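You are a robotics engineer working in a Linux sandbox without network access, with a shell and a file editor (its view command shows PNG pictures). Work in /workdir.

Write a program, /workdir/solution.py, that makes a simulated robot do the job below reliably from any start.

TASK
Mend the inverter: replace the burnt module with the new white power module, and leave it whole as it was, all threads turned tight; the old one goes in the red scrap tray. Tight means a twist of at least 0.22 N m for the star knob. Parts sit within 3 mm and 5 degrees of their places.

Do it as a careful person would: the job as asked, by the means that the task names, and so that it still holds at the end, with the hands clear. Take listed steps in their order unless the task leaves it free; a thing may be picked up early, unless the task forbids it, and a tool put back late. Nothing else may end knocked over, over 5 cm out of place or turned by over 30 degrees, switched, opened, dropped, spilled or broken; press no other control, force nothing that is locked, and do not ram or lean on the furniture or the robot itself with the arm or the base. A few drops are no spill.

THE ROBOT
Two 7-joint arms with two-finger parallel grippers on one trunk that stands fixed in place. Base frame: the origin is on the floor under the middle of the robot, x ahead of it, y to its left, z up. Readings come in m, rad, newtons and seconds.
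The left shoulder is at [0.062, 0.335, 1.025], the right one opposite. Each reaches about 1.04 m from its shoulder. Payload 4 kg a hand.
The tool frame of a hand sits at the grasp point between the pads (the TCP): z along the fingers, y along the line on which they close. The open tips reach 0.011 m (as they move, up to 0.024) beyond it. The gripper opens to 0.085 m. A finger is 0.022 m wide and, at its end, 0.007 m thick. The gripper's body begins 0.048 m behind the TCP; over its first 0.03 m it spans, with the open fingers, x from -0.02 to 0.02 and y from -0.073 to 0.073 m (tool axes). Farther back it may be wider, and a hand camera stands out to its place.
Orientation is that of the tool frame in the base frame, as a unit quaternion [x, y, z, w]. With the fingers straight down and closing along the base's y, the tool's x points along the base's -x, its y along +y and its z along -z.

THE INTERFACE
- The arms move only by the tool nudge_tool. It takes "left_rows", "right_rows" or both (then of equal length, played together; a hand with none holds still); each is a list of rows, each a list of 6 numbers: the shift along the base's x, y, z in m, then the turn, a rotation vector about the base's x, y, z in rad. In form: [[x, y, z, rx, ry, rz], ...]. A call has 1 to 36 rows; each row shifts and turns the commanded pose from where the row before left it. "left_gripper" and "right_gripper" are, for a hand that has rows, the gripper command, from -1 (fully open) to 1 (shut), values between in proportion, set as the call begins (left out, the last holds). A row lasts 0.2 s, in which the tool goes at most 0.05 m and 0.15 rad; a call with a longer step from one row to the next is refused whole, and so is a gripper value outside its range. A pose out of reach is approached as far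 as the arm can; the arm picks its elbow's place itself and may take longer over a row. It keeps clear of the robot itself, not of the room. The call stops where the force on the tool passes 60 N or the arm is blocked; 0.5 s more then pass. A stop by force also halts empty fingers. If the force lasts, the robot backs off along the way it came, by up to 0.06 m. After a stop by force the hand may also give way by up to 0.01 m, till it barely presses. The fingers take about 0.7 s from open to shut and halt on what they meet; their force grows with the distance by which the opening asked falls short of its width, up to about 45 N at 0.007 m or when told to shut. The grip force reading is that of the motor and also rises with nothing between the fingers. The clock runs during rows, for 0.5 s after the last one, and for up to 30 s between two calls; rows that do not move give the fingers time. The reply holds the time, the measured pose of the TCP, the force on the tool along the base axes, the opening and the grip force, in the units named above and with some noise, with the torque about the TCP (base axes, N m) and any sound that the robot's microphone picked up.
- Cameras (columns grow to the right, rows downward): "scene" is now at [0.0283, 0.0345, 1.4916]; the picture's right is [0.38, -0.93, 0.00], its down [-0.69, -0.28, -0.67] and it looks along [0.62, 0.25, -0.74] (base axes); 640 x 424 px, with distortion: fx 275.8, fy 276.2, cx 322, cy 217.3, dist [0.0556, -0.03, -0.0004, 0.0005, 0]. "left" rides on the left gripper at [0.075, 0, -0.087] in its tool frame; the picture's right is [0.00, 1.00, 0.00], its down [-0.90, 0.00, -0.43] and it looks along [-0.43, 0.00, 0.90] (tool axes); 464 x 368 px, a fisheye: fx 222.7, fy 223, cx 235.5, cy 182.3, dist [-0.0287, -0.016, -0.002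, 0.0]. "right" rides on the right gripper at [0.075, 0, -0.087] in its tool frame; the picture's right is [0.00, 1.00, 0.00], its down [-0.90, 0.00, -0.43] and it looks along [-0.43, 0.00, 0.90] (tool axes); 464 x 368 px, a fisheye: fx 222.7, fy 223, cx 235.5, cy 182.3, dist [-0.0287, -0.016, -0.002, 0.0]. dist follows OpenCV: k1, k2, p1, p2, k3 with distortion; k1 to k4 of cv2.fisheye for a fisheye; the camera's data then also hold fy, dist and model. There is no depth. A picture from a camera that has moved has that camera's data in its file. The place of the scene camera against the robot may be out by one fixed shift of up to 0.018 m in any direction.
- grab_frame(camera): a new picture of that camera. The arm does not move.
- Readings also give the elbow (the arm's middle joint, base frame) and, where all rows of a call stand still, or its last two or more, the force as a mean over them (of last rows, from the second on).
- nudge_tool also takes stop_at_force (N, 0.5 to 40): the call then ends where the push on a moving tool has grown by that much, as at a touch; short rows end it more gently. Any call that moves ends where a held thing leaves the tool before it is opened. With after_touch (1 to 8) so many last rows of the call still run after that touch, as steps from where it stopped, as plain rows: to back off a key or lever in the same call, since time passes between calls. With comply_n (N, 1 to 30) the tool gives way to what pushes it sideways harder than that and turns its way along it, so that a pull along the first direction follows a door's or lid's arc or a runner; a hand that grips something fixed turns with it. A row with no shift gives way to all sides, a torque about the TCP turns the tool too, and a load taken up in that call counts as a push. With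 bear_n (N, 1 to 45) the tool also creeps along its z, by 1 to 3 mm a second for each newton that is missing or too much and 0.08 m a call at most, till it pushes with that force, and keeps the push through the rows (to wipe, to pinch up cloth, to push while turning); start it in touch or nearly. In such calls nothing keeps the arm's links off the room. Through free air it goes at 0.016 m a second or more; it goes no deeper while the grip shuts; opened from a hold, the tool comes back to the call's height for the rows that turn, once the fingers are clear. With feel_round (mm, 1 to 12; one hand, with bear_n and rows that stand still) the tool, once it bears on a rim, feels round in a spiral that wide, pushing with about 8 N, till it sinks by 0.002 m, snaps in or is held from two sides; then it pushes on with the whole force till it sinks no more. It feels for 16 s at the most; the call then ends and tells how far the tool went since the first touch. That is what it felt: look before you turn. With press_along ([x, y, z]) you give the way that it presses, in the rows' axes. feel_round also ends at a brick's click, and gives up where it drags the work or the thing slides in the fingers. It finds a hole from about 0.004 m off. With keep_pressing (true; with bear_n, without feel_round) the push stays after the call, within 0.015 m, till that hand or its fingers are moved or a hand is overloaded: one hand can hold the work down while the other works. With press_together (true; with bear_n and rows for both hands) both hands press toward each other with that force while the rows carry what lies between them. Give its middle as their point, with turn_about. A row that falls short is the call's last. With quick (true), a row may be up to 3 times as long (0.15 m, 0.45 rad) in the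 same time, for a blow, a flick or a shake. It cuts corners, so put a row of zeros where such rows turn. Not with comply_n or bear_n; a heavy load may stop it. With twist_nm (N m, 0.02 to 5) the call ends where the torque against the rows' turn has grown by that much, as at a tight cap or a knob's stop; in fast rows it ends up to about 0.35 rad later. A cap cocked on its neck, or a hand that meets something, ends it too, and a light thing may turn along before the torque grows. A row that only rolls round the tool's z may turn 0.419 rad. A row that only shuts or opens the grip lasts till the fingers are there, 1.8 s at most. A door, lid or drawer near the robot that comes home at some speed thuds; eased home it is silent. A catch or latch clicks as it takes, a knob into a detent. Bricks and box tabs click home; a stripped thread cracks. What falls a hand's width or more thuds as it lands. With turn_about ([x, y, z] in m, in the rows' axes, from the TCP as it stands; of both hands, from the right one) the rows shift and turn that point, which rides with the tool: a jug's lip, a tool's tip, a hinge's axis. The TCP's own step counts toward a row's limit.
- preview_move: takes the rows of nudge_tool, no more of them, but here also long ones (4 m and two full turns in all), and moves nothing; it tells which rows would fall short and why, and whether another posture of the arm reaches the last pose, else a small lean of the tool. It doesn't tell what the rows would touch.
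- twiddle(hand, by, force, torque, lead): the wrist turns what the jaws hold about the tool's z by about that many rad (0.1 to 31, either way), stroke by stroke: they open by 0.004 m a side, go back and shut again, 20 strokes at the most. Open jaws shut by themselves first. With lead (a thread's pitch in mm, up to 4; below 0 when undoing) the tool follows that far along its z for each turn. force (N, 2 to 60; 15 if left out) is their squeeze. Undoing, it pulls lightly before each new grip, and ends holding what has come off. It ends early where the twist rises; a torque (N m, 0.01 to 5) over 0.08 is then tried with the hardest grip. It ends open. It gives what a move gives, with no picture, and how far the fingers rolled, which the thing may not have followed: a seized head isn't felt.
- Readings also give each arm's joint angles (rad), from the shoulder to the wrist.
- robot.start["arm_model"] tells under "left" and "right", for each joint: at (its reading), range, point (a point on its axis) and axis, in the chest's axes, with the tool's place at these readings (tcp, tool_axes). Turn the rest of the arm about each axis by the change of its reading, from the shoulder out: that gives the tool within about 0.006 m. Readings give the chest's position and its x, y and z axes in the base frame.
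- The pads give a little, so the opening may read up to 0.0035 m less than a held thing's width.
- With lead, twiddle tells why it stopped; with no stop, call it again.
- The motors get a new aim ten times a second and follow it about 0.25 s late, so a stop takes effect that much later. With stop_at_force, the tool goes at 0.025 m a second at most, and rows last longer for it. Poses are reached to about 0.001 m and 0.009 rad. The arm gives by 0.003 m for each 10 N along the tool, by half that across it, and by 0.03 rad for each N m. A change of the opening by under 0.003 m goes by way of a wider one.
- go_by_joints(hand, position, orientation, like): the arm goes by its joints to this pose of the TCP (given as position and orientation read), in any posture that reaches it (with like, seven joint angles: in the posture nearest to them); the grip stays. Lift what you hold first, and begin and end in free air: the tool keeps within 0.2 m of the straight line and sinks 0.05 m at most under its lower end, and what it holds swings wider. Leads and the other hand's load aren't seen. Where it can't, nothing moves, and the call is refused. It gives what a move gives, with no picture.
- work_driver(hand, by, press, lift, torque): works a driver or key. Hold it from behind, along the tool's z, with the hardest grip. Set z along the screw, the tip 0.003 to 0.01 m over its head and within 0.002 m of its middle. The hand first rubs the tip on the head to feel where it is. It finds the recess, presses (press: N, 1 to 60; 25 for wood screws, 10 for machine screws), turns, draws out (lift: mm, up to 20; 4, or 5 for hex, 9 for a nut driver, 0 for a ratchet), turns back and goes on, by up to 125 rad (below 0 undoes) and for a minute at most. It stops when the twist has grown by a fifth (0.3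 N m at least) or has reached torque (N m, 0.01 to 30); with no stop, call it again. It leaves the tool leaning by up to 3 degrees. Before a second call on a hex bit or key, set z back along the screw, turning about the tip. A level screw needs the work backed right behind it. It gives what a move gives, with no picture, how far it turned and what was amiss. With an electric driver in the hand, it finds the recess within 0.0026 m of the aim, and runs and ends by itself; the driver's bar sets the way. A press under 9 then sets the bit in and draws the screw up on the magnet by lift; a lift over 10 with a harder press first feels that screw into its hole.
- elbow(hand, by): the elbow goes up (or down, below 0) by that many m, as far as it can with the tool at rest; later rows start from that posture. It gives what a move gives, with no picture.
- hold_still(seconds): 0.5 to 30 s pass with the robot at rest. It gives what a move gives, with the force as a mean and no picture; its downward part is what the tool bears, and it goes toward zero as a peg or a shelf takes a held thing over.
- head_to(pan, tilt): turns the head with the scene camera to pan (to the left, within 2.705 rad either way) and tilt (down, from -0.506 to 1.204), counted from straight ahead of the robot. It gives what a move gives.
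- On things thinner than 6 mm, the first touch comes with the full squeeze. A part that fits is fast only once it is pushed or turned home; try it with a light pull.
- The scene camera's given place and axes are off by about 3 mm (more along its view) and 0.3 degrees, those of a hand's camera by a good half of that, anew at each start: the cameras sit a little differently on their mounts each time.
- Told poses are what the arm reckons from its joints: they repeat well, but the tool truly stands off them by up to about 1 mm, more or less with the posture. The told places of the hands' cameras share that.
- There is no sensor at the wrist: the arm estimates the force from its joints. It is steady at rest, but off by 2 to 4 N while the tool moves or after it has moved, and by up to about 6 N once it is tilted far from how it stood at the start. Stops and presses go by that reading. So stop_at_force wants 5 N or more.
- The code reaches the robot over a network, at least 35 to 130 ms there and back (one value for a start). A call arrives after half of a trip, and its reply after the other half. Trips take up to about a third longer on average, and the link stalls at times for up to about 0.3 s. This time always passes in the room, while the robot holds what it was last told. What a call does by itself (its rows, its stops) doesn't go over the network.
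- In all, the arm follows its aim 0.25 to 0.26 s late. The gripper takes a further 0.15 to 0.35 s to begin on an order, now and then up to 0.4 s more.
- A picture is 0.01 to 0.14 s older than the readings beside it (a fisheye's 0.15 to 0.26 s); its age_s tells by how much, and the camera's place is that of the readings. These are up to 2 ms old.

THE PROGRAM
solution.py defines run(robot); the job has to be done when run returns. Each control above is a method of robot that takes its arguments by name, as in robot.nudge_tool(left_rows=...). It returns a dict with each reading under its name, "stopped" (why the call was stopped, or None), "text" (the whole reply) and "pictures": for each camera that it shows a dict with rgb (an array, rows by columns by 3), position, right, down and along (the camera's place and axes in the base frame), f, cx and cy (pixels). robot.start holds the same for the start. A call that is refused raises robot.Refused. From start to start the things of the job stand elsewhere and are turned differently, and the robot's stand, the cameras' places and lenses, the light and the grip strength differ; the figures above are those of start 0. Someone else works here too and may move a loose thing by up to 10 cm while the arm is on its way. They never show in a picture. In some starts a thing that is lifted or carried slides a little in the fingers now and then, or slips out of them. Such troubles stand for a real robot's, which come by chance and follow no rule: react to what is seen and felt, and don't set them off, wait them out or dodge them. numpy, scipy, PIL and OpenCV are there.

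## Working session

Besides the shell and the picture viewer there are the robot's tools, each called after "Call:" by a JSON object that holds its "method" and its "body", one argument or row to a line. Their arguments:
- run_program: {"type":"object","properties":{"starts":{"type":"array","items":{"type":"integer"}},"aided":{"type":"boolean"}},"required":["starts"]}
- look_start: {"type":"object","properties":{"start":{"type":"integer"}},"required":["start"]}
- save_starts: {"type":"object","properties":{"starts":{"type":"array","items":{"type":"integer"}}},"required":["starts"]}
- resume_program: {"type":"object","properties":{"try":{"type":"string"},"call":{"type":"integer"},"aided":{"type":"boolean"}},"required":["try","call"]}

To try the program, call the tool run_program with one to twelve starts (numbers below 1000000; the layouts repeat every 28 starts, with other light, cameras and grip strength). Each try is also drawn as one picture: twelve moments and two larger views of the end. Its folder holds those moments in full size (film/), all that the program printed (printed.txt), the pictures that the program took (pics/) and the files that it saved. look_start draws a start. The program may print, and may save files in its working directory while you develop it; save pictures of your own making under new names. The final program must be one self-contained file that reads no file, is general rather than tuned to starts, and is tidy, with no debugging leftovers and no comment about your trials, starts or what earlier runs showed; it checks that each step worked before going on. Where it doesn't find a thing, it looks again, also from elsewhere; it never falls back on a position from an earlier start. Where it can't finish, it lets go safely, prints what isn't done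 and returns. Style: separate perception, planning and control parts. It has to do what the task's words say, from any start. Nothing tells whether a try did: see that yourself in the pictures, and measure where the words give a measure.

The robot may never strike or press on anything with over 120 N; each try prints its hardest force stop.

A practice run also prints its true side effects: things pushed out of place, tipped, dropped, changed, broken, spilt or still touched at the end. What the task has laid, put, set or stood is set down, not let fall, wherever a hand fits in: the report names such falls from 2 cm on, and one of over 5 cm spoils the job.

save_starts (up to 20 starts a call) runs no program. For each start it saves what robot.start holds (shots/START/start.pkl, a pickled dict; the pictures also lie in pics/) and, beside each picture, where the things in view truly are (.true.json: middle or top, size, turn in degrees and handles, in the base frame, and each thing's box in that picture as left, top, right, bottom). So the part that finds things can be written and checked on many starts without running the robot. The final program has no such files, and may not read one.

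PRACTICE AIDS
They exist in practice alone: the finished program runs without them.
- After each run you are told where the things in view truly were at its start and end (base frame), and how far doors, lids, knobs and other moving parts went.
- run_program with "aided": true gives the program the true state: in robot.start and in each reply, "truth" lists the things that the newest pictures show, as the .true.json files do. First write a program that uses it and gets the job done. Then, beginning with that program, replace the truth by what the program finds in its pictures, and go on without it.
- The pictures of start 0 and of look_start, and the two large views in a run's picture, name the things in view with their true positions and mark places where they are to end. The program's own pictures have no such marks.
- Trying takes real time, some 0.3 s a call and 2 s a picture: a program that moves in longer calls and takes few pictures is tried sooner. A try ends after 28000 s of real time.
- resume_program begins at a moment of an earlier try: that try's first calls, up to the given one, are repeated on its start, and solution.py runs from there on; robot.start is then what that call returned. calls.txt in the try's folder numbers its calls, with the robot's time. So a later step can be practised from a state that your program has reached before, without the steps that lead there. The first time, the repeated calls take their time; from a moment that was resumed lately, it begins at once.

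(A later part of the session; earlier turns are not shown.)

```bash
cd /workdir && cat dev/p1_geometry.py
```

```text
"""Mend the inverter: swap the burnt power module for the new one and put all back together.

The file has five parts: geometry, perception, planning, control and the job itself.
All lengths are in m and all angles in rad. A pose is a 4 x 4 matrix in the base frame.
"""
from dataclasses import dataclass

import cv2
import numpy as np
from scipy import ndimage
from scipy.optimize import least_squares
from scipy.spatial import ConvexHull
from scipy.spatial.transform import Rotation

# ======================================================================================
# Geometry: poses, and the shapes of the parts and of the hand
# ======================================================================================

X, Y, Z = np.eye(3)


def pose(position=(0, 0, 0), turn=(0, 0, 0)):
    """The pose with this position and this rotation vector."""
    result = np.eye(4)
    result[:3, :3] = cv2.Rodrigues(np.array(turn, float))[0]
    result[:3, 3] = position
    return result


def inverse(frame):
    return np.linalg.inv(frame)


def apply(frame, points):
    return np.asarray(points) @ frame[:3, :3].T + frame[:3, 3]


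def stepped(frame, step):
    """The pose shifted by step[:3] and turned about its own origin by step[3:], in base axes."""
    result = pose(turn=step[3:]) @ frame
    result[:3, 3] = frame[:3, 3] + step[:3]
    return result


def step_between(first, second):
    turn = Rotation.from_matrix(second[:3, :3] @ first[:3, :3].T).as_rotvec()
    return np.r_[second[:3, 3] - first[:3, 3], turn]


def raised(frame, height):
    return pose(height * Z) @ frame


def level_with(frame, other):
    return raised(frame, other[2, 3] - frame[2, 3])


def yaw_of(frame):
    return np.arctan2(frame[1, 0], frame[0, 0])


def tilt_of(frame):
    return np.arccos(np.clip(frame[2, 2], -1, 1))


def distance(first, second):
    return np.linalg.norm(first[:3, 3] - second[:3, 3])


def wrapped(angle, period=2 * np.pi):
    return (angle + period / 2) % period - period / 2


def unit(vectors):
    return vectors / np.linalg.norm(vectors, axis=-1, keepdims=True)


def fingers_down(position, yaw):
    """The tool pose with the fingers straight down; at yaw 0 they close along the base's y."""
    return pose(position, yaw * Z) @ pose(turn=np.pi * Y)


class Prism:
    """A convex, counter-clockwise outline along the first two axes, drawn out along the third.

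    One with a colour is matched against pictures ("any": by its edges alone); one without only
    hides things and takes room.
    """

    def __init__(self, outline, low, high, colour=None, axes=(X, Y, Z)):
        count = len(outline)
        bottom = np.column_stack([outline, np.full(count, low)]) @ axes
        top = np.column_stack([outline, np.full(count, high)]) @ axes
        sides = unit(np.cross(np.roll(bottom, -1, axis=0) - bottom, axes[2]))
        self.colour = colour
        self.corners = np.vstack([bottom, top])
        self.normals = np.vstack([sides, -axes[2], axes[2]])
        self.offsets = np.r_[np.sum(sides * bottom, axis=1), -low, high]
        points, tangents, faces = [], [], []
        for i, j in zip(range(count), np.roll(range(count), -1)):
            for start, end, other in ((bottom[i], bottom[j], count), (top[i], top[j], count + 1),
                                      (bottom[j], top[j], j)):
                samples = int(np.linalg.norm(end - start) / 0.003 + 0.7)
                points += [start + (end - start) * (k + 0.5) / samples for k in range(samples)]
                tangents += [unit(end - start)] * samples
                faces += [(i, other)] * samples
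        self.edge_points, self.edge_tangents, self.edge_faces = map(np.array, (points, tangents, faces))

    def rim(self, eye):
        """Points of the outline that is seen from the eye, and the way outward at each."""
        facing = (self.normals @ eye > self.offsets)[self.edge_faces]
        on_rim = facing[:, 0] != facing[:, 1]
        points = self.edge_points[on_rim]
        across = unit(np.cross(self.edge_tangents[on_rim], points - eye))
        outward = np.sum(across * (points - self.corners.mean(axis=0)), axis=1, keepdims=True)
        return points, across * np.sign(outward)

    def gap(self, points):
        """About how far the points lie outside the prism (below 0: inside)."""
        return np.max(points @ self.normals.T - self.offsets, axis=-1)

    def hides(self, eye, points, margin):
        """Which of the lines from the eye to the points pass through the prism, grown by margin."""
        room = self.offsets + margin - self.normals @ eye
        rate = (points - eye) @ self.normals.T
        reach = room / np.where(np.abs(rate) < 1e-12, 1e-12, rate)
        enter = np.max(np.where(rate < 0, reach, 0), axis=1)
        leave = np.min(np.where(rate >= 0, reach, 1), axis=1)
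        return np.maximum(enter, 0) < np.minimum(leave, 1)


def block(x, y, z, colour=None):
    """A box given by its spans along the three axes."""
    (x0, x1), (y0, y1) = sorted(x), sorted(y)
    return Prism([(x0, y0), (x1, y0), (x1, y1), (x0, y1)], *sorted(z), colour)


def slab(length, width, low, high, colour=None, x=0.0):
    return block((x - length / 2, x + length / 2), (-width / 2, width / 2), (low, high), colour)


def rod(radius, low, high, colour=None, x=0.0, y=0.0, sides=12):
    angles = np.arange(sides) * 2 * np.pi / sides
    return Prism(np.column_stack([x + radius * np.cos(angles), y + radius * np.sin(angles)]), low, high, colour)


@dataclass(eq=False)
class Shape:
    """A rigid body: its origin is in the middle of its foot, and x runs along its length."""
    prisms: list
    size: tuple = (0, 0, 0)
    colour: str = None
    period: float = np.pi          # it looks the same after this turn about z

    @property
    def points(self):
        return np.vstack([prism.edge_points[::2] for prism in self.prisms])


PLATE = 0.043                      # heights above the foot of the heat sink
STUD_TOP = 0.087
SEATS = (-0.036, 0.036)            # places of the two modules along the heat sink

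SINK = Shape([slab(0.1695, 0.0998, PLATE - 0.0002, PLATE, "pale"), slab(0.169, 0.099, 0, PLATE - 0.001),
              *[slab(0.0355, 0.0573, PLATE, PLATE + 0.0065, "dark", x) for x in SEATS],
              *[rod(0.003, PLATE, PLATE + 0.01, x=x, sides=6) for x in (-0.075, 0.075)],
              rod(0.004, PLATE, STUD_TOP, sides=6)], (0.17, 0.1, PLATE), "pale")
GUARD = Shape([slab(0.168, 0.046, 0.05, 0.065, "orange"),
               *[slab(0.016, 0.046, 0, 0.05, "orange", x) for x in (-0.076, 0.076)]],
              (0.168, 0.046, 0.065), "orange")
KNOB = Shape([rod(0.0142, 0.009, 0.023, "dark", sides=18), rod(0.008, 0, 0.009),
              *[rod(0.0047, 0.009, 0.0225, "dark", 0.0128 * np.cos(a), 0.0128 * np.sin(a))
                for a in np.arange(6) * np.pi / 3]], (0.035, 0.032, 0.023), "dark", np.pi / 3)
BAR = Shape([slab(0.104, 0.02, 0, 0.01, "blue")], (0.104, 0.02, 0.01), "blue")
WHITE_MODULE, BURNT_MODULE = (
    Shape([slab(0.0495, 0.027, 0.002, 0.0217, colour), slab(0.0495, 0.027, 0.0218, 0.022, "any"),
           slab(0.05, 0.028, 0, 0.001), *[rod(0.003, 0.022, 0.025, x=x, sides=6) for x in (-0.018, 0.018)]],
          (0.05, 0.028, 0.022), colour) for colour in ("pale", "dark"))
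TRAY = Shape([slab(0.099, 0.089, 0.001, 0.0215, "red")], (0.1, 0.09, 0.022), "red")

SINK_NAME = "heat sink"


def tip_reach(opening):
    """How far the fingertips reach beyond the TCP: they swing on links."""
    return np.sqrt(0.0575 ** 2 - (opening / 2 - 0.0055) ** 2) - 0.033


def hand_shape(opening):
    """The gripper in its tool frame: the body, and each finger's pad, back and links."""
    inner, tip = opening / 2, tip_reach(opening)
    prisms = [block((-0.03, 0.03), (-0.04, 0.04), (-0.15, -0.056))]
    for side in (-1, 1):
        axes = (side * Y, Z, side * X)
        pad = [(inner, tip), (inner, tip - 0.0375), (inner + 0.007, tip - 0.0375), (inner + 0.007, tip)]
        back = [(inner + 0.007, tip - 0.016), (inner + 0.007, tip - 0.045), (inner + 0.019, tip - 0.045),
                (inner + 0.014, tip - 0.018)]
        links = [(inner + 0.001, tip - 0.045), (0.006, -0.085), (0.075, -0.085), (inner + 0.03, tip - 0.047)]
        prisms += [Prism(outline, -half, half, None, axes)
                   for outline, half in ((pad, 0.011), (back, 0.011), (links, 0.02))]
    return Shape(prisms)


def pad_faces(opening):
    """The rubber faces of the two pads, which serve to calibrate the hand's camera."""
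    inner, tip = opening / 2 - 0.0006, tip_reach(opening) - 0.0022
    prisms = []
    for side in (-1, 1):
        prisms += [block((-0.0096, 0.0096), (side * inner, side * (inner + 0.007)), (tip - 0.035, tip), "dark"),
                   block((0, 0.02), (side * inner, side * (inner + 0.02)), (tip - 0.06, tip - 0.004))]
    return Shape(prisms)


@dataclass(eq=False)
class Thing:
    name: str
    shape: Shape
    frame: np.ndarray

    def hides(self, eye, points, margin=0.0):
        local = inverse(self.frame)
        eye, points = apply(local, eye), apply(local, points)
        return np.any([prism.hides(eye, points, margin) for prism in self.shape.prisms], axis=0)

    def gap(self, points):
        points = apply(inverse(self.frame), points)
        return np.min([prism.gap(points) for prism in self.shape.prisms], axis=0)

    def floor_gap(self, points):
        """About how far the points lie outside the thing as seen from above."""
        corners = apply(self.frame, np.vstack([prism.corners for prism in self.shape.prisms]))
        sides = ConvexHull(corners[:, :2]).equations
        return np.max(points[..., :2] @ sides[:, :2].T + sides[:, 2], axis=-1)

    def at(self, frame):
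        return Thing(self.name, self.shape, frame)
```

```bash
cd /workdir && cat dev/p2_perception.py
```

```text
# ======================================================================================
# Perception: colours, cameras, and fitting the shapes to pictures
# ======================================================================================

def ramp(value, start, end):
    """0 at start, 1 at end, and straight between."""
    return np.clip((value - start) / (end - start), 0, 1)


def colour_maps(rgb):
    """How surely each pixel has each colour. The green bench serves as the colour reference."""
    smooth = cv2.GaussianBlur(rgb, (0, 0), 0.9) + 4
    red, blue = np.log(smooth[..., 0] / smooth[..., 1]), np.log(smooth[..., 2] / smooth[..., 1])
    light = smooth.max(axis=2)
    green = (-0.6 < red + blue) & (red + blue < -0.22) & (np.abs(red - blue) < 0.4) & (light > 60)
    if not green.any():
        green = light > 0
    red, blue, light = red - np.median(red[green]), blue - np.median(blue[green]), light / np.median(light[green])
    lit = ramp(light, 0.15, 0.25)
    return {
        "bench": np.min([ramp(red, 0.1, 0.04), ramp(red, -0.3, -0.2), ramp(blue, 0.15, 0.08),
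                         ramp(blue, -0.3, -0.2), ramp(light, 0.25, 0.35)], axis=0),
        "pale": np.min([ramp(red, 0.03, 0.11), ramp(red, 0.5, 0.4), ramp(blue, -0.2, -0.1),
                        ramp(blue, 0.4, 0.3), ramp(light, 0.35, 0.55)], axis=0),
        "dark": np.min([ramp(light, 0.8, 0.5), ramp(red, 1.0, 0.7), ramp(blue - red, 0.6, 0.4),
                        np.maximum(ramp(red + blue, -0.05, 0.1), 1 - lit)], axis=0),
        "orange": np.min([ramp(red, 0.3, 0.45), ramp(red - blue, 0.25, 0.5), ramp(red + blue, 0.9, 0.6), lit], axis=0),
        "red": np.min([ramp(red, 0.5, 1.1), ramp(blue, -0.45, -0.25), lit], axis=0),
        "blue": np.min([ramp(blue - red, 0.2, 0.7), ramp(blue, 0.2, 0.4), lit], axis=0),
        "any": np.ones_like(light),
    }


def sample(image, pixels):
    """The image's values at these pixels, of any array shape."""
    where = np.ascontiguousarray(pixels, np.float32).reshape(len(pixels), -1, 2)
    return cv2.remap(image, where, None, cv2.INTER_LINEAR).reshape(pixels.shape[:-1] + image.shape[2:])


class View:
    """A picture with its camera. For a hand's camera, also the tool's pose and the opening."""

    def __init__(self, picture, tool=None, opening=None):
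        self.rgb = np.asarray(picture["rgb"], np.float32)
        self.colours = {name: image.astype(np.float32) for name, image in colour_maps(self.rgb).items()}
        self.tool, self.opening = tool, opening
        self.hand = None if tool is None else Thing("hand", hand_shape(opening), tool)
        self.eye = self.told_eye = np.asarray(picture["position"])
        self.axes = self.told_axes = Rotation.from_matrix(
            [picture["right"], picture["down"], picture["along"]]).as_matrix()
        self.focal = np.array([picture["f"], picture.get("fy", picture["f"])])
        self.centre = np.array([picture["cx"], picture["cy"]])
        self.dist = np.r_[picture.get("dist", []), np.zeros(5)][:5]
        self.fisheye = picture.get("model") == "fisheye"

    def remount(self, error):
        """Allow for the camera sitting off its told place by this shift and turn, in tool axes."""
        shift, turn = error.reshape(2, 3) @ self.tool[:3, :3].T
        self.eye, self.axes = self.told_eye + shift, self.told_axes @ pose(turn=-turn)[:3, :3]
        return self

    def project(self, points):
        x, y, z = np.moveaxis((points - self.eye) @ self.axes.T, -1, 0)
        if self.fisheye:
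            radius = np.hypot(x, y) + 1e-12
            angle = np.minimum(np.arctan2(radius, z), 1.5)
            scale = angle * np.polyval([*self.dist[3::-1], 1], angle ** 2) / radius
            return np.stack([x * scale, y * scale], axis=-1) * self.focal + self.centre
        k1, k2, p1, p2, k3 = self.dist
        x, y = x / np.maximum(z, 1e-6), y / np.maximum(z, 1e-6)
        square = np.minimum(x * x + y * y, 2.5)
        scale = np.polyval([k3, k2, k1, 1], square)
        return np.stack([x * scale + 2 * p1 * x * y + p2 * (square + 2 * x * x),
                         y * scale + 2 * p2 * x * y + p1 * (square + 2 * y * y)], axis=-1) * self.focal + self.centre

    def shows(self, points, others=(), past_hand=True):
        """Which points are in the picture and hidden neither by the hand nor by the other things."""
        pixels = self.project(points)
        seen = np.all((pixels > 4) & (pixels < np.array(self.rgb.shape[1::-1]) - 5), axis=1)
        if self.fisheye:
            seen &= np.linalg.norm(pixels - self.centre, axis=1) < 0.99 * self.focal[0]
        if self.hand and past_hand:
            seen &= ~self.hand.hides(self.eye, points, 0.001)
        for other in others:
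            seen &= ~other.hides(self.eye, points, 0.0005)
        return seen


@dataclass
class Outline:
    """The points of a thing's outline that a view should show."""
    points: np.ndarray             # in the thing's own frame
    pixels: np.ndarray
    normals: np.ndarray            # outward, in the picture
    colours: np.ndarray
    visible: float                 # their share of the whole outline

    def profiles(self, view, steps):
        """For each point, how far the pixels at these steps outward have the thing's colour."""
        result = np.zeros((len(self.points), len(steps)))
        where = self.pixels[:, None] + steps[:, None] * self.normals[:, None]
        for colour in set(self.colours):
            result[self.colours == colour] = sample(view.colours[colour], where[self.colours == colour])
        return result


def outline_of(view, thing, others=()):
    eye = apply(inverse(thing.frame), view.eye)
    rims = [(prism.colour, *prism.rim(eye)) for prism in thing.shape.prisms if prism.colour]
    colours = np.concatenate([[colour] * len(points) for colour, points, _ in rims])
    points, outward = (np.vstack([rim[k] for rim in rims]) for k in (1, 2))
    outward *= np.linalg.norm(points - eye, axis=1, keepdims=True) / view.focal[0]
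    beyond = eye + 2 * (points + outward - eye)
    keep = np.ones(len(points), bool)
    for prism in thing.shape.prisms:
        keep &= ~prism.hides(eye, points, -0.0003)
        keep &= ~(prism.hides(eye, beyond, 0) & (colours == prism.colour))
    whole = max(keep.sum(), 1)
    for side in (-2, 2):
        keep &= view.shows(apply(thing.frame, points + side * outward), others, thing.name != "pads")
    points, outward = points[keep], outward[keep]
    pixels = view.project(apply(thing.frame, points))
    normals = unit(view.project(apply(thing.frame, points + outward)) - pixels)
    return Outline(points, pixels, normals, colours[keep], keep.sum() / whole)


def find_edges(view, outline, reach):
    """How many pixels outward of each outline point the picture has the edge (nan: nowhere in reach)."""
    steps = np.arange(-reach - 3, reach + 3.1, 0.5)
    drop = ndimage.correlate1d(outline.profiles(view, steps), np.r_[np.ones(6), 0, -np.ones(6)] / 6)[:, 6:-6]
    steps = steps[6:-6]
    best = np.argmax((drop + 0.01) * (1 - 0.4 * (steps / reach) ** 2), axis=1)
    near = steps[best][:, None] + np.arange(-2.5, 2.6, 0.25)
    rgb = sample(view.rgb, outline.pixels[:, None] + near[..., None] * outline.normals[:, None])
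    slope = np.linalg.norm(rgb[:, 4:] - rgb[:, :-4], axis=2)
    weight = np.maximum(slope - 0.6 * slope.max(axis=1, keepdims=True), 0) + 1e-9
    edges = np.sum(weight * near[:, 2:-2], axis=1) / weight.sum(axis=1)
    found = np.where(outline.colours == "any", slope.max(axis=1) > 10, drop[np.arange(len(best)), best] > 0.3)
    return np.where(found, edges, np.nan)


@dataclass
class Fit:
    """A pose found for a thing, and how well the pictures bear it out."""
    frame: np.ndarray
    visible: float = 0.0           # the share of the outline that nothing hides
    confirmed: float = 0.0         # the share of that which lies on an edge of the right colour
    refuted: float = 0.0           # and which has a wrong colour on its inside

    @property
    def score(self):
        return (self.confirmed - self.refuted) * min(self.visible / 0.8, 1)


ON_LEVEL = np.array([0.05, 0.05, 1e-6, 1e-6, 1e-6, 0.5])       # how far a pose may be off, per axis
UPRIGHT = np.array([0.05, 0.05, 0.05, 1e-6, 1e-6, 0.5])
IN_PLACE = np.array([0.001, 0.001, 1e-6, 1e-6, 1e-6, 0.01])
PLUMB = np.array([1e-6, 1e-6, 0.01, 1e-6, 1e-6, 1e-6])
ANY_POSE = np.array([0.05, 0.05, 0.01, 0.1, 0.1, 0.5])


def edge_misfit(view, thing, others, reach):
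    """Match the outline to the picture. Gives the errors as a function of the thing's pose."""
    outline = outline_of(view, thing, others)
    edges = find_edges(view, outline, reach) if len(outline.points) else np.zeros(0)
    found = ~np.isnan(edges)
    points, normals = outline.points[found], outline.normals[found]
    targets = outline.pixels[found] + edges[found, None] * normals

    def errors(frame):
        off = np.sum((view.project(apply(frame, points)) - targets) * normals, axis=1) / (0.25 * reach)
        return np.sign(off) * np.sqrt(np.log1p(off ** 2))      # so that stray edges count little
    return errors


def fit_pose(views, thing, others=(), spread=ON_LEVEL, reaches=(8, 5, 3, 2)):
    """Move the thing until its outline lies on the edges in the views."""
    step, frame = np.zeros(6), thing.frame
    for reach in reaches:
        misfits = [edge_misfit(view, thing.at(frame), others, reach) for view in views]

        def errors(scaled):
            moved = stepped(thing.frame, scaled * spread)
            return np.concatenate([scaled, *[misfit(moved) for misfit in misfits]])

        step = least_squares(errors, step, method="lm", max_nfev=100).x
        frame = stepped(thing.frame, step * spread)
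    return rate_pose(views, thing.at(frame), others)


def rate_pose(views, thing, others=()):
    confirmed, refuted, visible = [], [], 0.0
    for view in views:
        outline = outline_of(view, thing, others)
        coloured = outline.colours != "any"
        if coloured.any():
            visible = max(visible, outline.visible)
            confirmed += list(np.abs(find_edges(view, outline, 2)[coloured]) < 1.5)
            refuted += list(outline.profiles(view, np.array([-1.0, -2.0, -3.0]))[coloured].max(axis=1) < 0.3)
    return Fit(thing.frame, visible, np.mean(confirmed), np.mean(refuted)) if refuted else Fit(thing.frame)


def calibrate(views, thing):
    """The camera's error on its mount and the thing's pose, from views all round it and of the pads."""
    spread = np.r_[0.002, 0.002, 0.004, 0.003, 0.003, 0.003, UPRIGHT]
    values = np.zeros(12)
    for reach in (8, 6, 4, 3, 2, 2):
        misfits = []
        for view in views:
            view.remount((values * spread)[:6])
            misfits.append((edge_misfit(view, thing.at(stepped(thing.frame, (values * spread)[6:])), (), reach),
                            edge_misfit(view, Thing("pads", pad_faces(view.opening), view.tool), (), reach)))

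        def errors(scaled):
            mount, step = np.split(scaled * spread, 2)
            result = [scaled]
            for view, (of_thing, of_pads) in zip(views, misfits):
                view.remount(mount)
                result += [0.5 * of_thing(stepped(thing.frame, step)), of_pads(view.tool)]
            return np.concatenate(result)

        values = least_squares(errors, values, method="lm", max_nfev=200).x
    mount, step = np.split(values * spread, 2)
    return mount, rate_pose([view.remount(mount) for view in views], thing.at(stepped(thing.frame, step)))


def level_grid(centre, radius, cell):
    steps = np.arange(-radius, radius + cell / 2, cell)
    return centre + np.stack(np.meshgrid(steps, steps, [0.0], indexing="ij"), axis=-1)[:, :, 0]


def likely_spots(view, thing, others, radius):
    """Places within radius of the thing where a patch of its colour and size stands out."""
    length, width, height = thing.shape.size
    cell = 0.004
    grid = level_grid(apply(thing.frame, 0.7 * height * Z), radius + length, cell)
    seen = view.shows(grid.reshape(-1, 3), others).reshape(grid.shape[:2])
    colour = sample(view.colours[thing.shape.colour], view.project(grid)) * seen
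    clutter = (1 - sample(view.colours["bench"], view.project(grid))) * seen
    scale = 0.3 * np.sqrt(length * width) / cell
    contrast = ndimage.gaussian_filter(colour, scale) - ndimage.gaussian_filter((colour + clutter) / 2, 2.5 * scale)
    peaks = (contrast == ndimage.maximum_filter(contrast, int(3 * scale))) & (contrast > 0.1)
    spots = grid[peaks][np.argsort(-contrast[peaks])]
    spots = spots - (apply(thing.frame, 0.7 * height * Z) - thing.frame[:3, 3])
    return [spot for spot in spots if np.linalg.norm(spot - thing.frame[:3, 3]) < radius][:5]


def rough_poses(view, thing, spot):
    """The turns about the vertical, and shifts from the spot, at which the outline matches best."""
    length, width, height = thing.shape.size
    colour = cv2.GaussianBlur(view.colours[thing.shape.colour], (0, 0), 1.2)
    shifts = level_grid(np.zeros(3), 0.25 * length, 0.025 * length).reshape(-1, 3)
    middle = spot + 0.7 * height * Z
    offsets = (view.project(middle + shifts) - view.project(middle))[:, None]
    period = thing.shape.period if tilt_of(thing.frame) < 0.1 else 2 * np.pi
    rated = []
    for yaw in np.arange(0, period, np.pi / 24):
        frame = stepped(thing.frame, np.r_[spot - thing.frame[:3, 3], yaw * Z])
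        outline = outline_of(view, thing.at(frame))
        if outline.visible > 0.4:
            use = np.flatnonzero(outline.colours == thing.shape.colour)[::2]
            pixels, normals = outline.pixels[use] + offsets, 2 * outline.normals[use]
            drop = np.mean(sample(colour, pixels - normals) - sample(colour, pixels + normals), axis=1)
            rated.append((drop.max() * outline.visible, pose(shifts[np.argmax(drop)]) @ frame))
    return sorted(rated, key=lambda pair: -pair[0])[:2]


def search(views, thing, others, radius, spread=ON_LEVEL):
    """The best fit for the thing within radius of its given place, turned any way about the vertical."""
    fits = [Fit(thing.frame)]
    for view in views:
        rough = [pair for spot in likely_spots(view, thing, others, radius) for pair in rough_poses(view, thing, spot)]
        for _, frame in sorted(rough, key=lambda pair: -pair[0])[:3]:
            fits.append(fit_pose(views, thing.at(frame), others, spread))
    return max(fits, key=lambda fit: fit.score)


def darkness(view, thing):
    """How dark the top of the thing is, from 0 to 1."""
    top = level_grid(thing.shape.size[2] * Z, 0.4 * thing.shape.size[1], 0.002)
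    return sample(view.colours["dark"], view.project(apply(thing.frame, top))).mean()


class Scene:
    """What is known of the workplace: the things, which of them sit on the heat sink, and the bare bench."""

    CELL = 0.005

    def __init__(self, sink_frame):
        self.level = sink_frame[2, 3]
        self.things = {SINK_NAME: Thing(SINK_NAME, SINK, sink_frame)}
        self.mounted = set()
        self.grid = level_grid(sink_frame[:3, 3], 0.45, self.CELL)
        self.bare = np.zeros(self.grid.shape[:2], bool)

    @property
    def sink(self):
        return self.things[SINK_NAME]

    def others(self, *names):
        return [thing for name, thing in self.things.items() if name not in names]

    def put(self, thing, mounted=False):
        if thing.name == SINK_NAME:
            for name in self.mounted:
                self.things[name] = self.things[name].at(thing.frame @ inverse(self.sink.frame) @ self.things[name].frame)
        self.things[thing.name] = thing
        self.mounted = self.mounted | {thing.name} if mounted else self.mounted - {thing.name}

    def remove(self, name):
        self.things.pop(name, None)
        self.mounted.discard(name)

    def map_bench(self, view, load=()):
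        """Note where the view shows bare bench, and where something else."""
        points = self.grid.reshape(-1, 3)
        seen = view.shows(points, [*self.others(), *load]) & (unit(view.eye - points)[:, 2] > 0.4)
        seen = seen.reshape(self.bare.shape)
        self.bare[seen] = sample(view.colours["bench"], view.project(self.grid))[seen] > 0.5

    def cells_of(self, points):
        cells = np.rint((points[..., :2] - self.grid[0, 0, :2]) / self.CELL).astype(int)
        return tuple(np.moveaxis(np.clip(cells, 0, len(self.bare) - 1), -1, 0))
```

```bash
cd /workdir && cat dev/p3_planning.py dev/p4_control.py
```

```text
# ======================================================================================
# Planning: grips, places and paths
# ======================================================================================

WRIST_LIMIT = 2.85                 # of the last joint, with a margin
CAMERA = block((0.03, 0.105), (-0.025, 0.025), (-0.13, -0.072))


@dataclass(frozen=True)
class Grip:
    angle: float                   # of the closing line against the part's length
    width: float
    tip_height: float              # of the fingertips above the part's foot
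    play: float = 0.016            # how much wider the fingers open


MODULE_GRIPS = (Grip(0, 0.05, 0.01), Grip(np.pi / 2, 0.028, 0.01))
GRIPS = {                          # only the first grip of each part serves to fit it
    GUARD: (Grip(np.pi / 2, 0.046, 0.036, 0.024),),
    KNOB: (Grip(np.pi / 2, 0.032, 0.006, 0.022),),
    BAR: (Grip(np.pi / 2, 0.02, 0.003, 0.02),),
    WHITE_MODULE: MODULE_GRIPS,
    BURNT_MODULE: MODULE_GRIPS,
}


@dataclass
class Posture:
    """What the planner needs to know of the arm."""
    tool: np.ndarray
    wrist: float                   # the angle of the last joint
    shoulder: np.ndarray

    def turn_to(self, goal):
        """The turn about the vertical that leads to the goal within the wrist's range, and the wrist's angle there."""
        bearings = [np.arctan2(*(frame[:3, 3] - self.shoulder)[1::-1]) for frame in (self.tool, goal)]
        turns = wrapped(yaw_of(goal) - yaw_of(self.tool)) + np.array([-2, 0, 2]) * np.pi
        wrists = self.wrist - turns + 0.85 * (bearings[1] - bearings[0])
        best = np.argmin(10 * np.maximum(np.abs(wrists) - WRIST_LIMIT, 0) + 0.1 * np.abs(turns))
        return turns[best], wrists[best]

    def awkwardness(self, goal):
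        turn, wrist = self.turn_to(goal)
        return 0.02 * abs(turn) + 0.05 * abs(wrist + 1) + 20 * max(abs(wrist) - WRIST_LIMIT + 0.2, 0)

    def within_reach(self, goal):
        """The goal, with the fingers leaning outward as far as is needed for the arm to get there."""
        axis = unit(np.cross(goal[:3, 3] - self.shoulder, Z))
        for lean in np.arange(0, 0.7, 0.02):
            leaning = stepped(goal, np.r_[0, 0, 0, lean * axis])
            if np.linalg.norm(apply(leaning, -0.31 * Z) - self.shoulder) < 0.727:
                break
        return leaning


def hand_points(opening):
    return np.vstack([hand_shape(opening).points, CAMERA.edge_points[::2]])


def clearance(points, things):
    return min(thing.gap(points).min() for thing in things)


def crowding(scene, tool, opening, spared):
    """A cost for how near the hand comes to the known things, and to whatever else may stand about."""
    points = apply(tool, hand_points(opening))
    unknown = ~scene.bare & np.all([thing.floor_gap(scene.grid) > 0.01 for thing in scene.others()], axis=0)
    depth = ndimage.distance_transform_edt(unknown)[scene.cells_of(points)] * scene.CELL
    heights = np.where(depth > 0.006, 0.02 + 2 * depth, 0)
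    overlap = np.maximum(np.minimum(heights, 0.25) - (points[:, 2] - scene.level), 0).mean()
    gap = clearance(points, scene.others(spared))
    return min(40 * overlap, 0.8) + 1000 * max(0.002 - gap, 0)


def plan_grip(scene, thing, posture):
    """The best grip for the thing where it lies, and the tool's pose for it."""
    options = []
    for rank, grip in enumerate(GRIPS[thing.shape]):
        position = apply(thing.frame, (grip.tip_height + tip_reach(grip.width)) * Z)
        for turn in np.arange(0, 2 * np.pi - 0.01, thing.shape.period):
            tool = posture.within_reach(fingers_down(position, yaw_of(thing.frame) + grip.angle - np.pi / 2 + turn))
            cost = 1.5 * rank + posture.awkwardness(tool) + crowding(scene, tool, grip.width + grip.play, thing.name)
            options.append((cost, grip, tool))
    return min(options, key=lambda option: option[0])[1:]


def plan_release(scene, places, load, opening, posture):
    """Of these poses for the held part, the one that the hand serves best."""
    def cost(place):
        tool = place @ inverse(load.frame)
        return posture.awkwardness(tool) + crowding(scene, tool, opening, load.name)
    return min(places, key=cost)


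def plan_parking(scene, thing, posture):
    """A place on the bare bench, near the inverter and with room for the hand, or None."""
    bare = ndimage.binary_closing(scene.bare)
    for other in scene.others(thing.name):
        bare &= other.floor_gap(scene.grid) > 0.005
    room = ndimage.distance_transform_edt(bare) * scene.CELL
    length, width, _ = thing.shape.size
    upright = pose(turn=yaw_of(thing.frame) * Z)
    spine = apply(upright, np.linspace(-0.5, 0.5, 7)[:, None] * (length - width / 2) * X)
    room = np.min([room[scene.cells_of(scene.grid + point)] for point in spine], axis=0) - width / 2
    reach = np.linalg.norm((scene.grid - posture.shoulder)[..., :2], axis=-1)
    cost = np.linalg.norm(scene.grid - thing.frame[:3, 3], axis=-1) - 8 * np.minimum(room, 0.06)
    cost[(room < 0.025) | (reach > 0.67) | (reach < 0.4)] = np.inf
    if np.isinf(cost.min()):
        return None
    return pose(scene.grid[np.unravel_index(np.argmin(cost), cost.shape)]) @ upright


def straight_path(start, goal, pace, turn=0.0):
    """Poses from the start to the goal, at most pace apart, with this turn about the vertical on the way."""
    twist = np.r_[0, 0, 0, turn * Z]
    step = step_between(start, stepped(goal, -twist))
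    count = int(max(np.linalg.norm(step[:3]) / pace, (abs(turn) + np.linalg.norm(step[3:])) / 0.14)) + 1
    return [stepped(stepped(start, share * step), share * twist) for share in np.arange(1, count + 1) / count]


def plan_crossing(scene, posture, start, goal, points):
    """A path up and across to over the goal, as low as the points that ride with the tool allow."""
    turn, _ = posture.turn_to(goal)
    floor = scene.level + (0.075 if np.linalg.norm(step_between(start, goal)[:2]) > 0.03 else 0.01)
    for height in max(start[2, 3], goal[2, 3]) + np.arange(0, 0.2, 0.005):
        ends = [raised(end, height - end[2, 3]) for end in (start, goal)]
        swept = np.vstack([apply(frame, points) for frame in [ends[0], *straight_path(*ends, 0.01, turn)]])
        if swept[:, 2].min() > floor and clearance(swept, scene.others()) > 0.01:
            break
    ends = [posture.within_reach(end) for end in ends]
    return straight_path(start, ends[0], 0.02) + straight_path(*ends, 0.03, turn)


# ======================================================================================
# Control: checked moves of the left arm
# ======================================================================================

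class Mishap(Exception):
    """A step went wrong, but may be tried again."""


class Slipped(Mishap):
    """The held part has left the fingers."""


class Failure(Exception):
    """The job cannot go on."""


class Arm:
    TOUCH = 7.0                    # N: the push that counts as a touch
    PITCH = 1.25                   # mm a turn, of the knob's thread
    ELBOW_UP = [0.2, 0.8, 0.4, 1.1, -0.3, 1.3, -1.4]

    def __init__(self, robot):
        self.robot = robot
        self.shoulder = np.array(robot.start["arm_model"]["left"]["point"][1]) + robot.start["chest position"]
        self.held_width = None
        self.camera_error = np.zeros(6)
        self.read(robot.start)

    def read(self, reply, aim=None):
        """Take in a reply. Without an aim, or after a stop, later moves start from the measured pose."""
        self.tool = pose(reply["left_position"], Rotation.from_quat(reply["left_orientation"]).as_rotvec())
        self.opening = reply["left_gripper_width"]
        self.joints = np.array(reply["left_joint angles"])
        self.stopped = reply["stopped"] or ""
        self.aim = self.tool if aim is None or self.stopped else aim
        if self.held_width and (self.opening < self.held_width - 0.006 or "left the tool" in self.stopped):
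            self.held_width = None
            raise Slipped("it slipped out of the fingers")

    @property
    def posture(self):
        return Posture(self.tool, self.joints[6], self.shoulder)

    def follow(self, path, **options):
        """Go through the poses. Tells whether that ran to its end."""
        for first in range(0, len(path), 36):
            poses = path[first:first + 36]
            rows = [step_between(a, b).tolist() for a, b in zip([self.aim, *poses], poses)]
            reply = self.robot.nudge_tool(left_rows=rows, **options)
            self.read(reply, None if "bear_n" in options else poses[-1])
            if "row's line" in self.stopped and "stop_at_force" in options:
                self.aim = level_with(poses[-1], self.tool)
            if self.stopped:
                return False
        return True

    def travel(self, path, **options):
        """Follow a path through free air. What is off at its end is made good in the next move."""
        if not self.follow([*path, path[-1]], **options):
            raise Mishap("the arm met something on its way")
        off = step_between(self.tool, path[-1])
        if np.linalg.norm(off[:3]) > 0.012 or np.linalg.norm(off[3:]) > 0.06:
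            self.aim = self.tool
            raise Mishap("the arm did not get to its goal")
        self.aim = stepped(self.aim, -0.5 * off)

    def descend(self, goal):
        """Come down to the goal through what should be free air."""
        self.travel(straight_path(level_with(goal, self.aim), goal, 0.005), stop_at_force=15)

    def rise(self, height, **options):
        return self.follow(straight_path(self.aim, raised(self.aim, height), 0.005), **options)

    def lower_to(self, goal, force=TOUCH):
        """Go straight down to the goal or to a firm touch. Tells how far above the goal the tool ends."""
        for _ in range(3):
            before = self.tool[2, 3]
            path = straight_path(level_with(goal, self.aim), goal, 0.004)
            if self.follow(path, stop_at_force=force) or before - self.tool[2, 3] < 0.001:
                break
        return self.tool[2, 3] - goal[2, 3]

    def set_down(self, goal):
        """Lower the held part until it rests. Tells how far above the goal the tool then is."""
        return self.lower_to(raised(goal, -0.012)) - 0.012

    def feel_for_hole(self):
        self.follow([self.aim] * 3, bear_n=8, feel_round=4)

    def open_to(self, width):
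        self.held_width = None
        self.follow([self.aim], left_gripper=float(np.clip(1 - 2 * width / 0.085, -1, 1)))

    def grasp(self, width):
        self.follow([self.aim], left_gripper=1)
        if not -0.004 < self.opening - width < 0.005:
            raise Mishap("the fingers did not close on it")
        self.held_width = self.opening

    def look(self):
        picture = self.robot.grab_frame(camera="left")["pictures"]["left"]
        return View(picture, self.tool, self.opening).remount(self.camera_error)

    def take_posture(self, goal):
        """Go to the goal by the joints, with the elbow up and the wrist well inside its range."""
        self.read(self.robot.go_by_joints(hand="left", position=goal[:3, 3].tolist(), like=self.ELBOW_UP,
                                          orientation=Rotation.from_matrix(goal[:3, :3]).as_quat().tolist()))

    def wrench(self, angle, torque):
        """Turn the held knob slowly, pressing the heat sink to the bench. Tells whether the torque was met."""
        step = np.r_[0, 0, 0, angle / 30 * Z]
        path = [stepped(self.aim, count * step) for count in range(1, 31)]
        return not self.follow(path, bear_n=15, twist_nm=torque) and "twist" in self.stopped

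    def spin(self, angle, **options):
        """Run the knob along its thread, stroke by stroke: down for an angle above 0."""
        self.held_width = None
        self.read(self.robot.twiddle(hand="left", by=angle, lead=np.sign(angle) * self.PITCH, force=15, **options))


def stow_right_arm(robot):
    """Take the idle arm out of the way, in front of its own shoulder."""
    shoulder = np.array(robot.start["arm_model"]["right"]["point"][1]) + robot.start["chest position"]
    shift = shoulder + [0.27, 0.03, 0.055] - robot.start["right_position"]
    count = int(np.linalg.norm(shift) / 0.04) + 1
    robot.nudge_tool(right_rows=[[*(shift / count).tolist(), 0, 0, 0]] * count)
```

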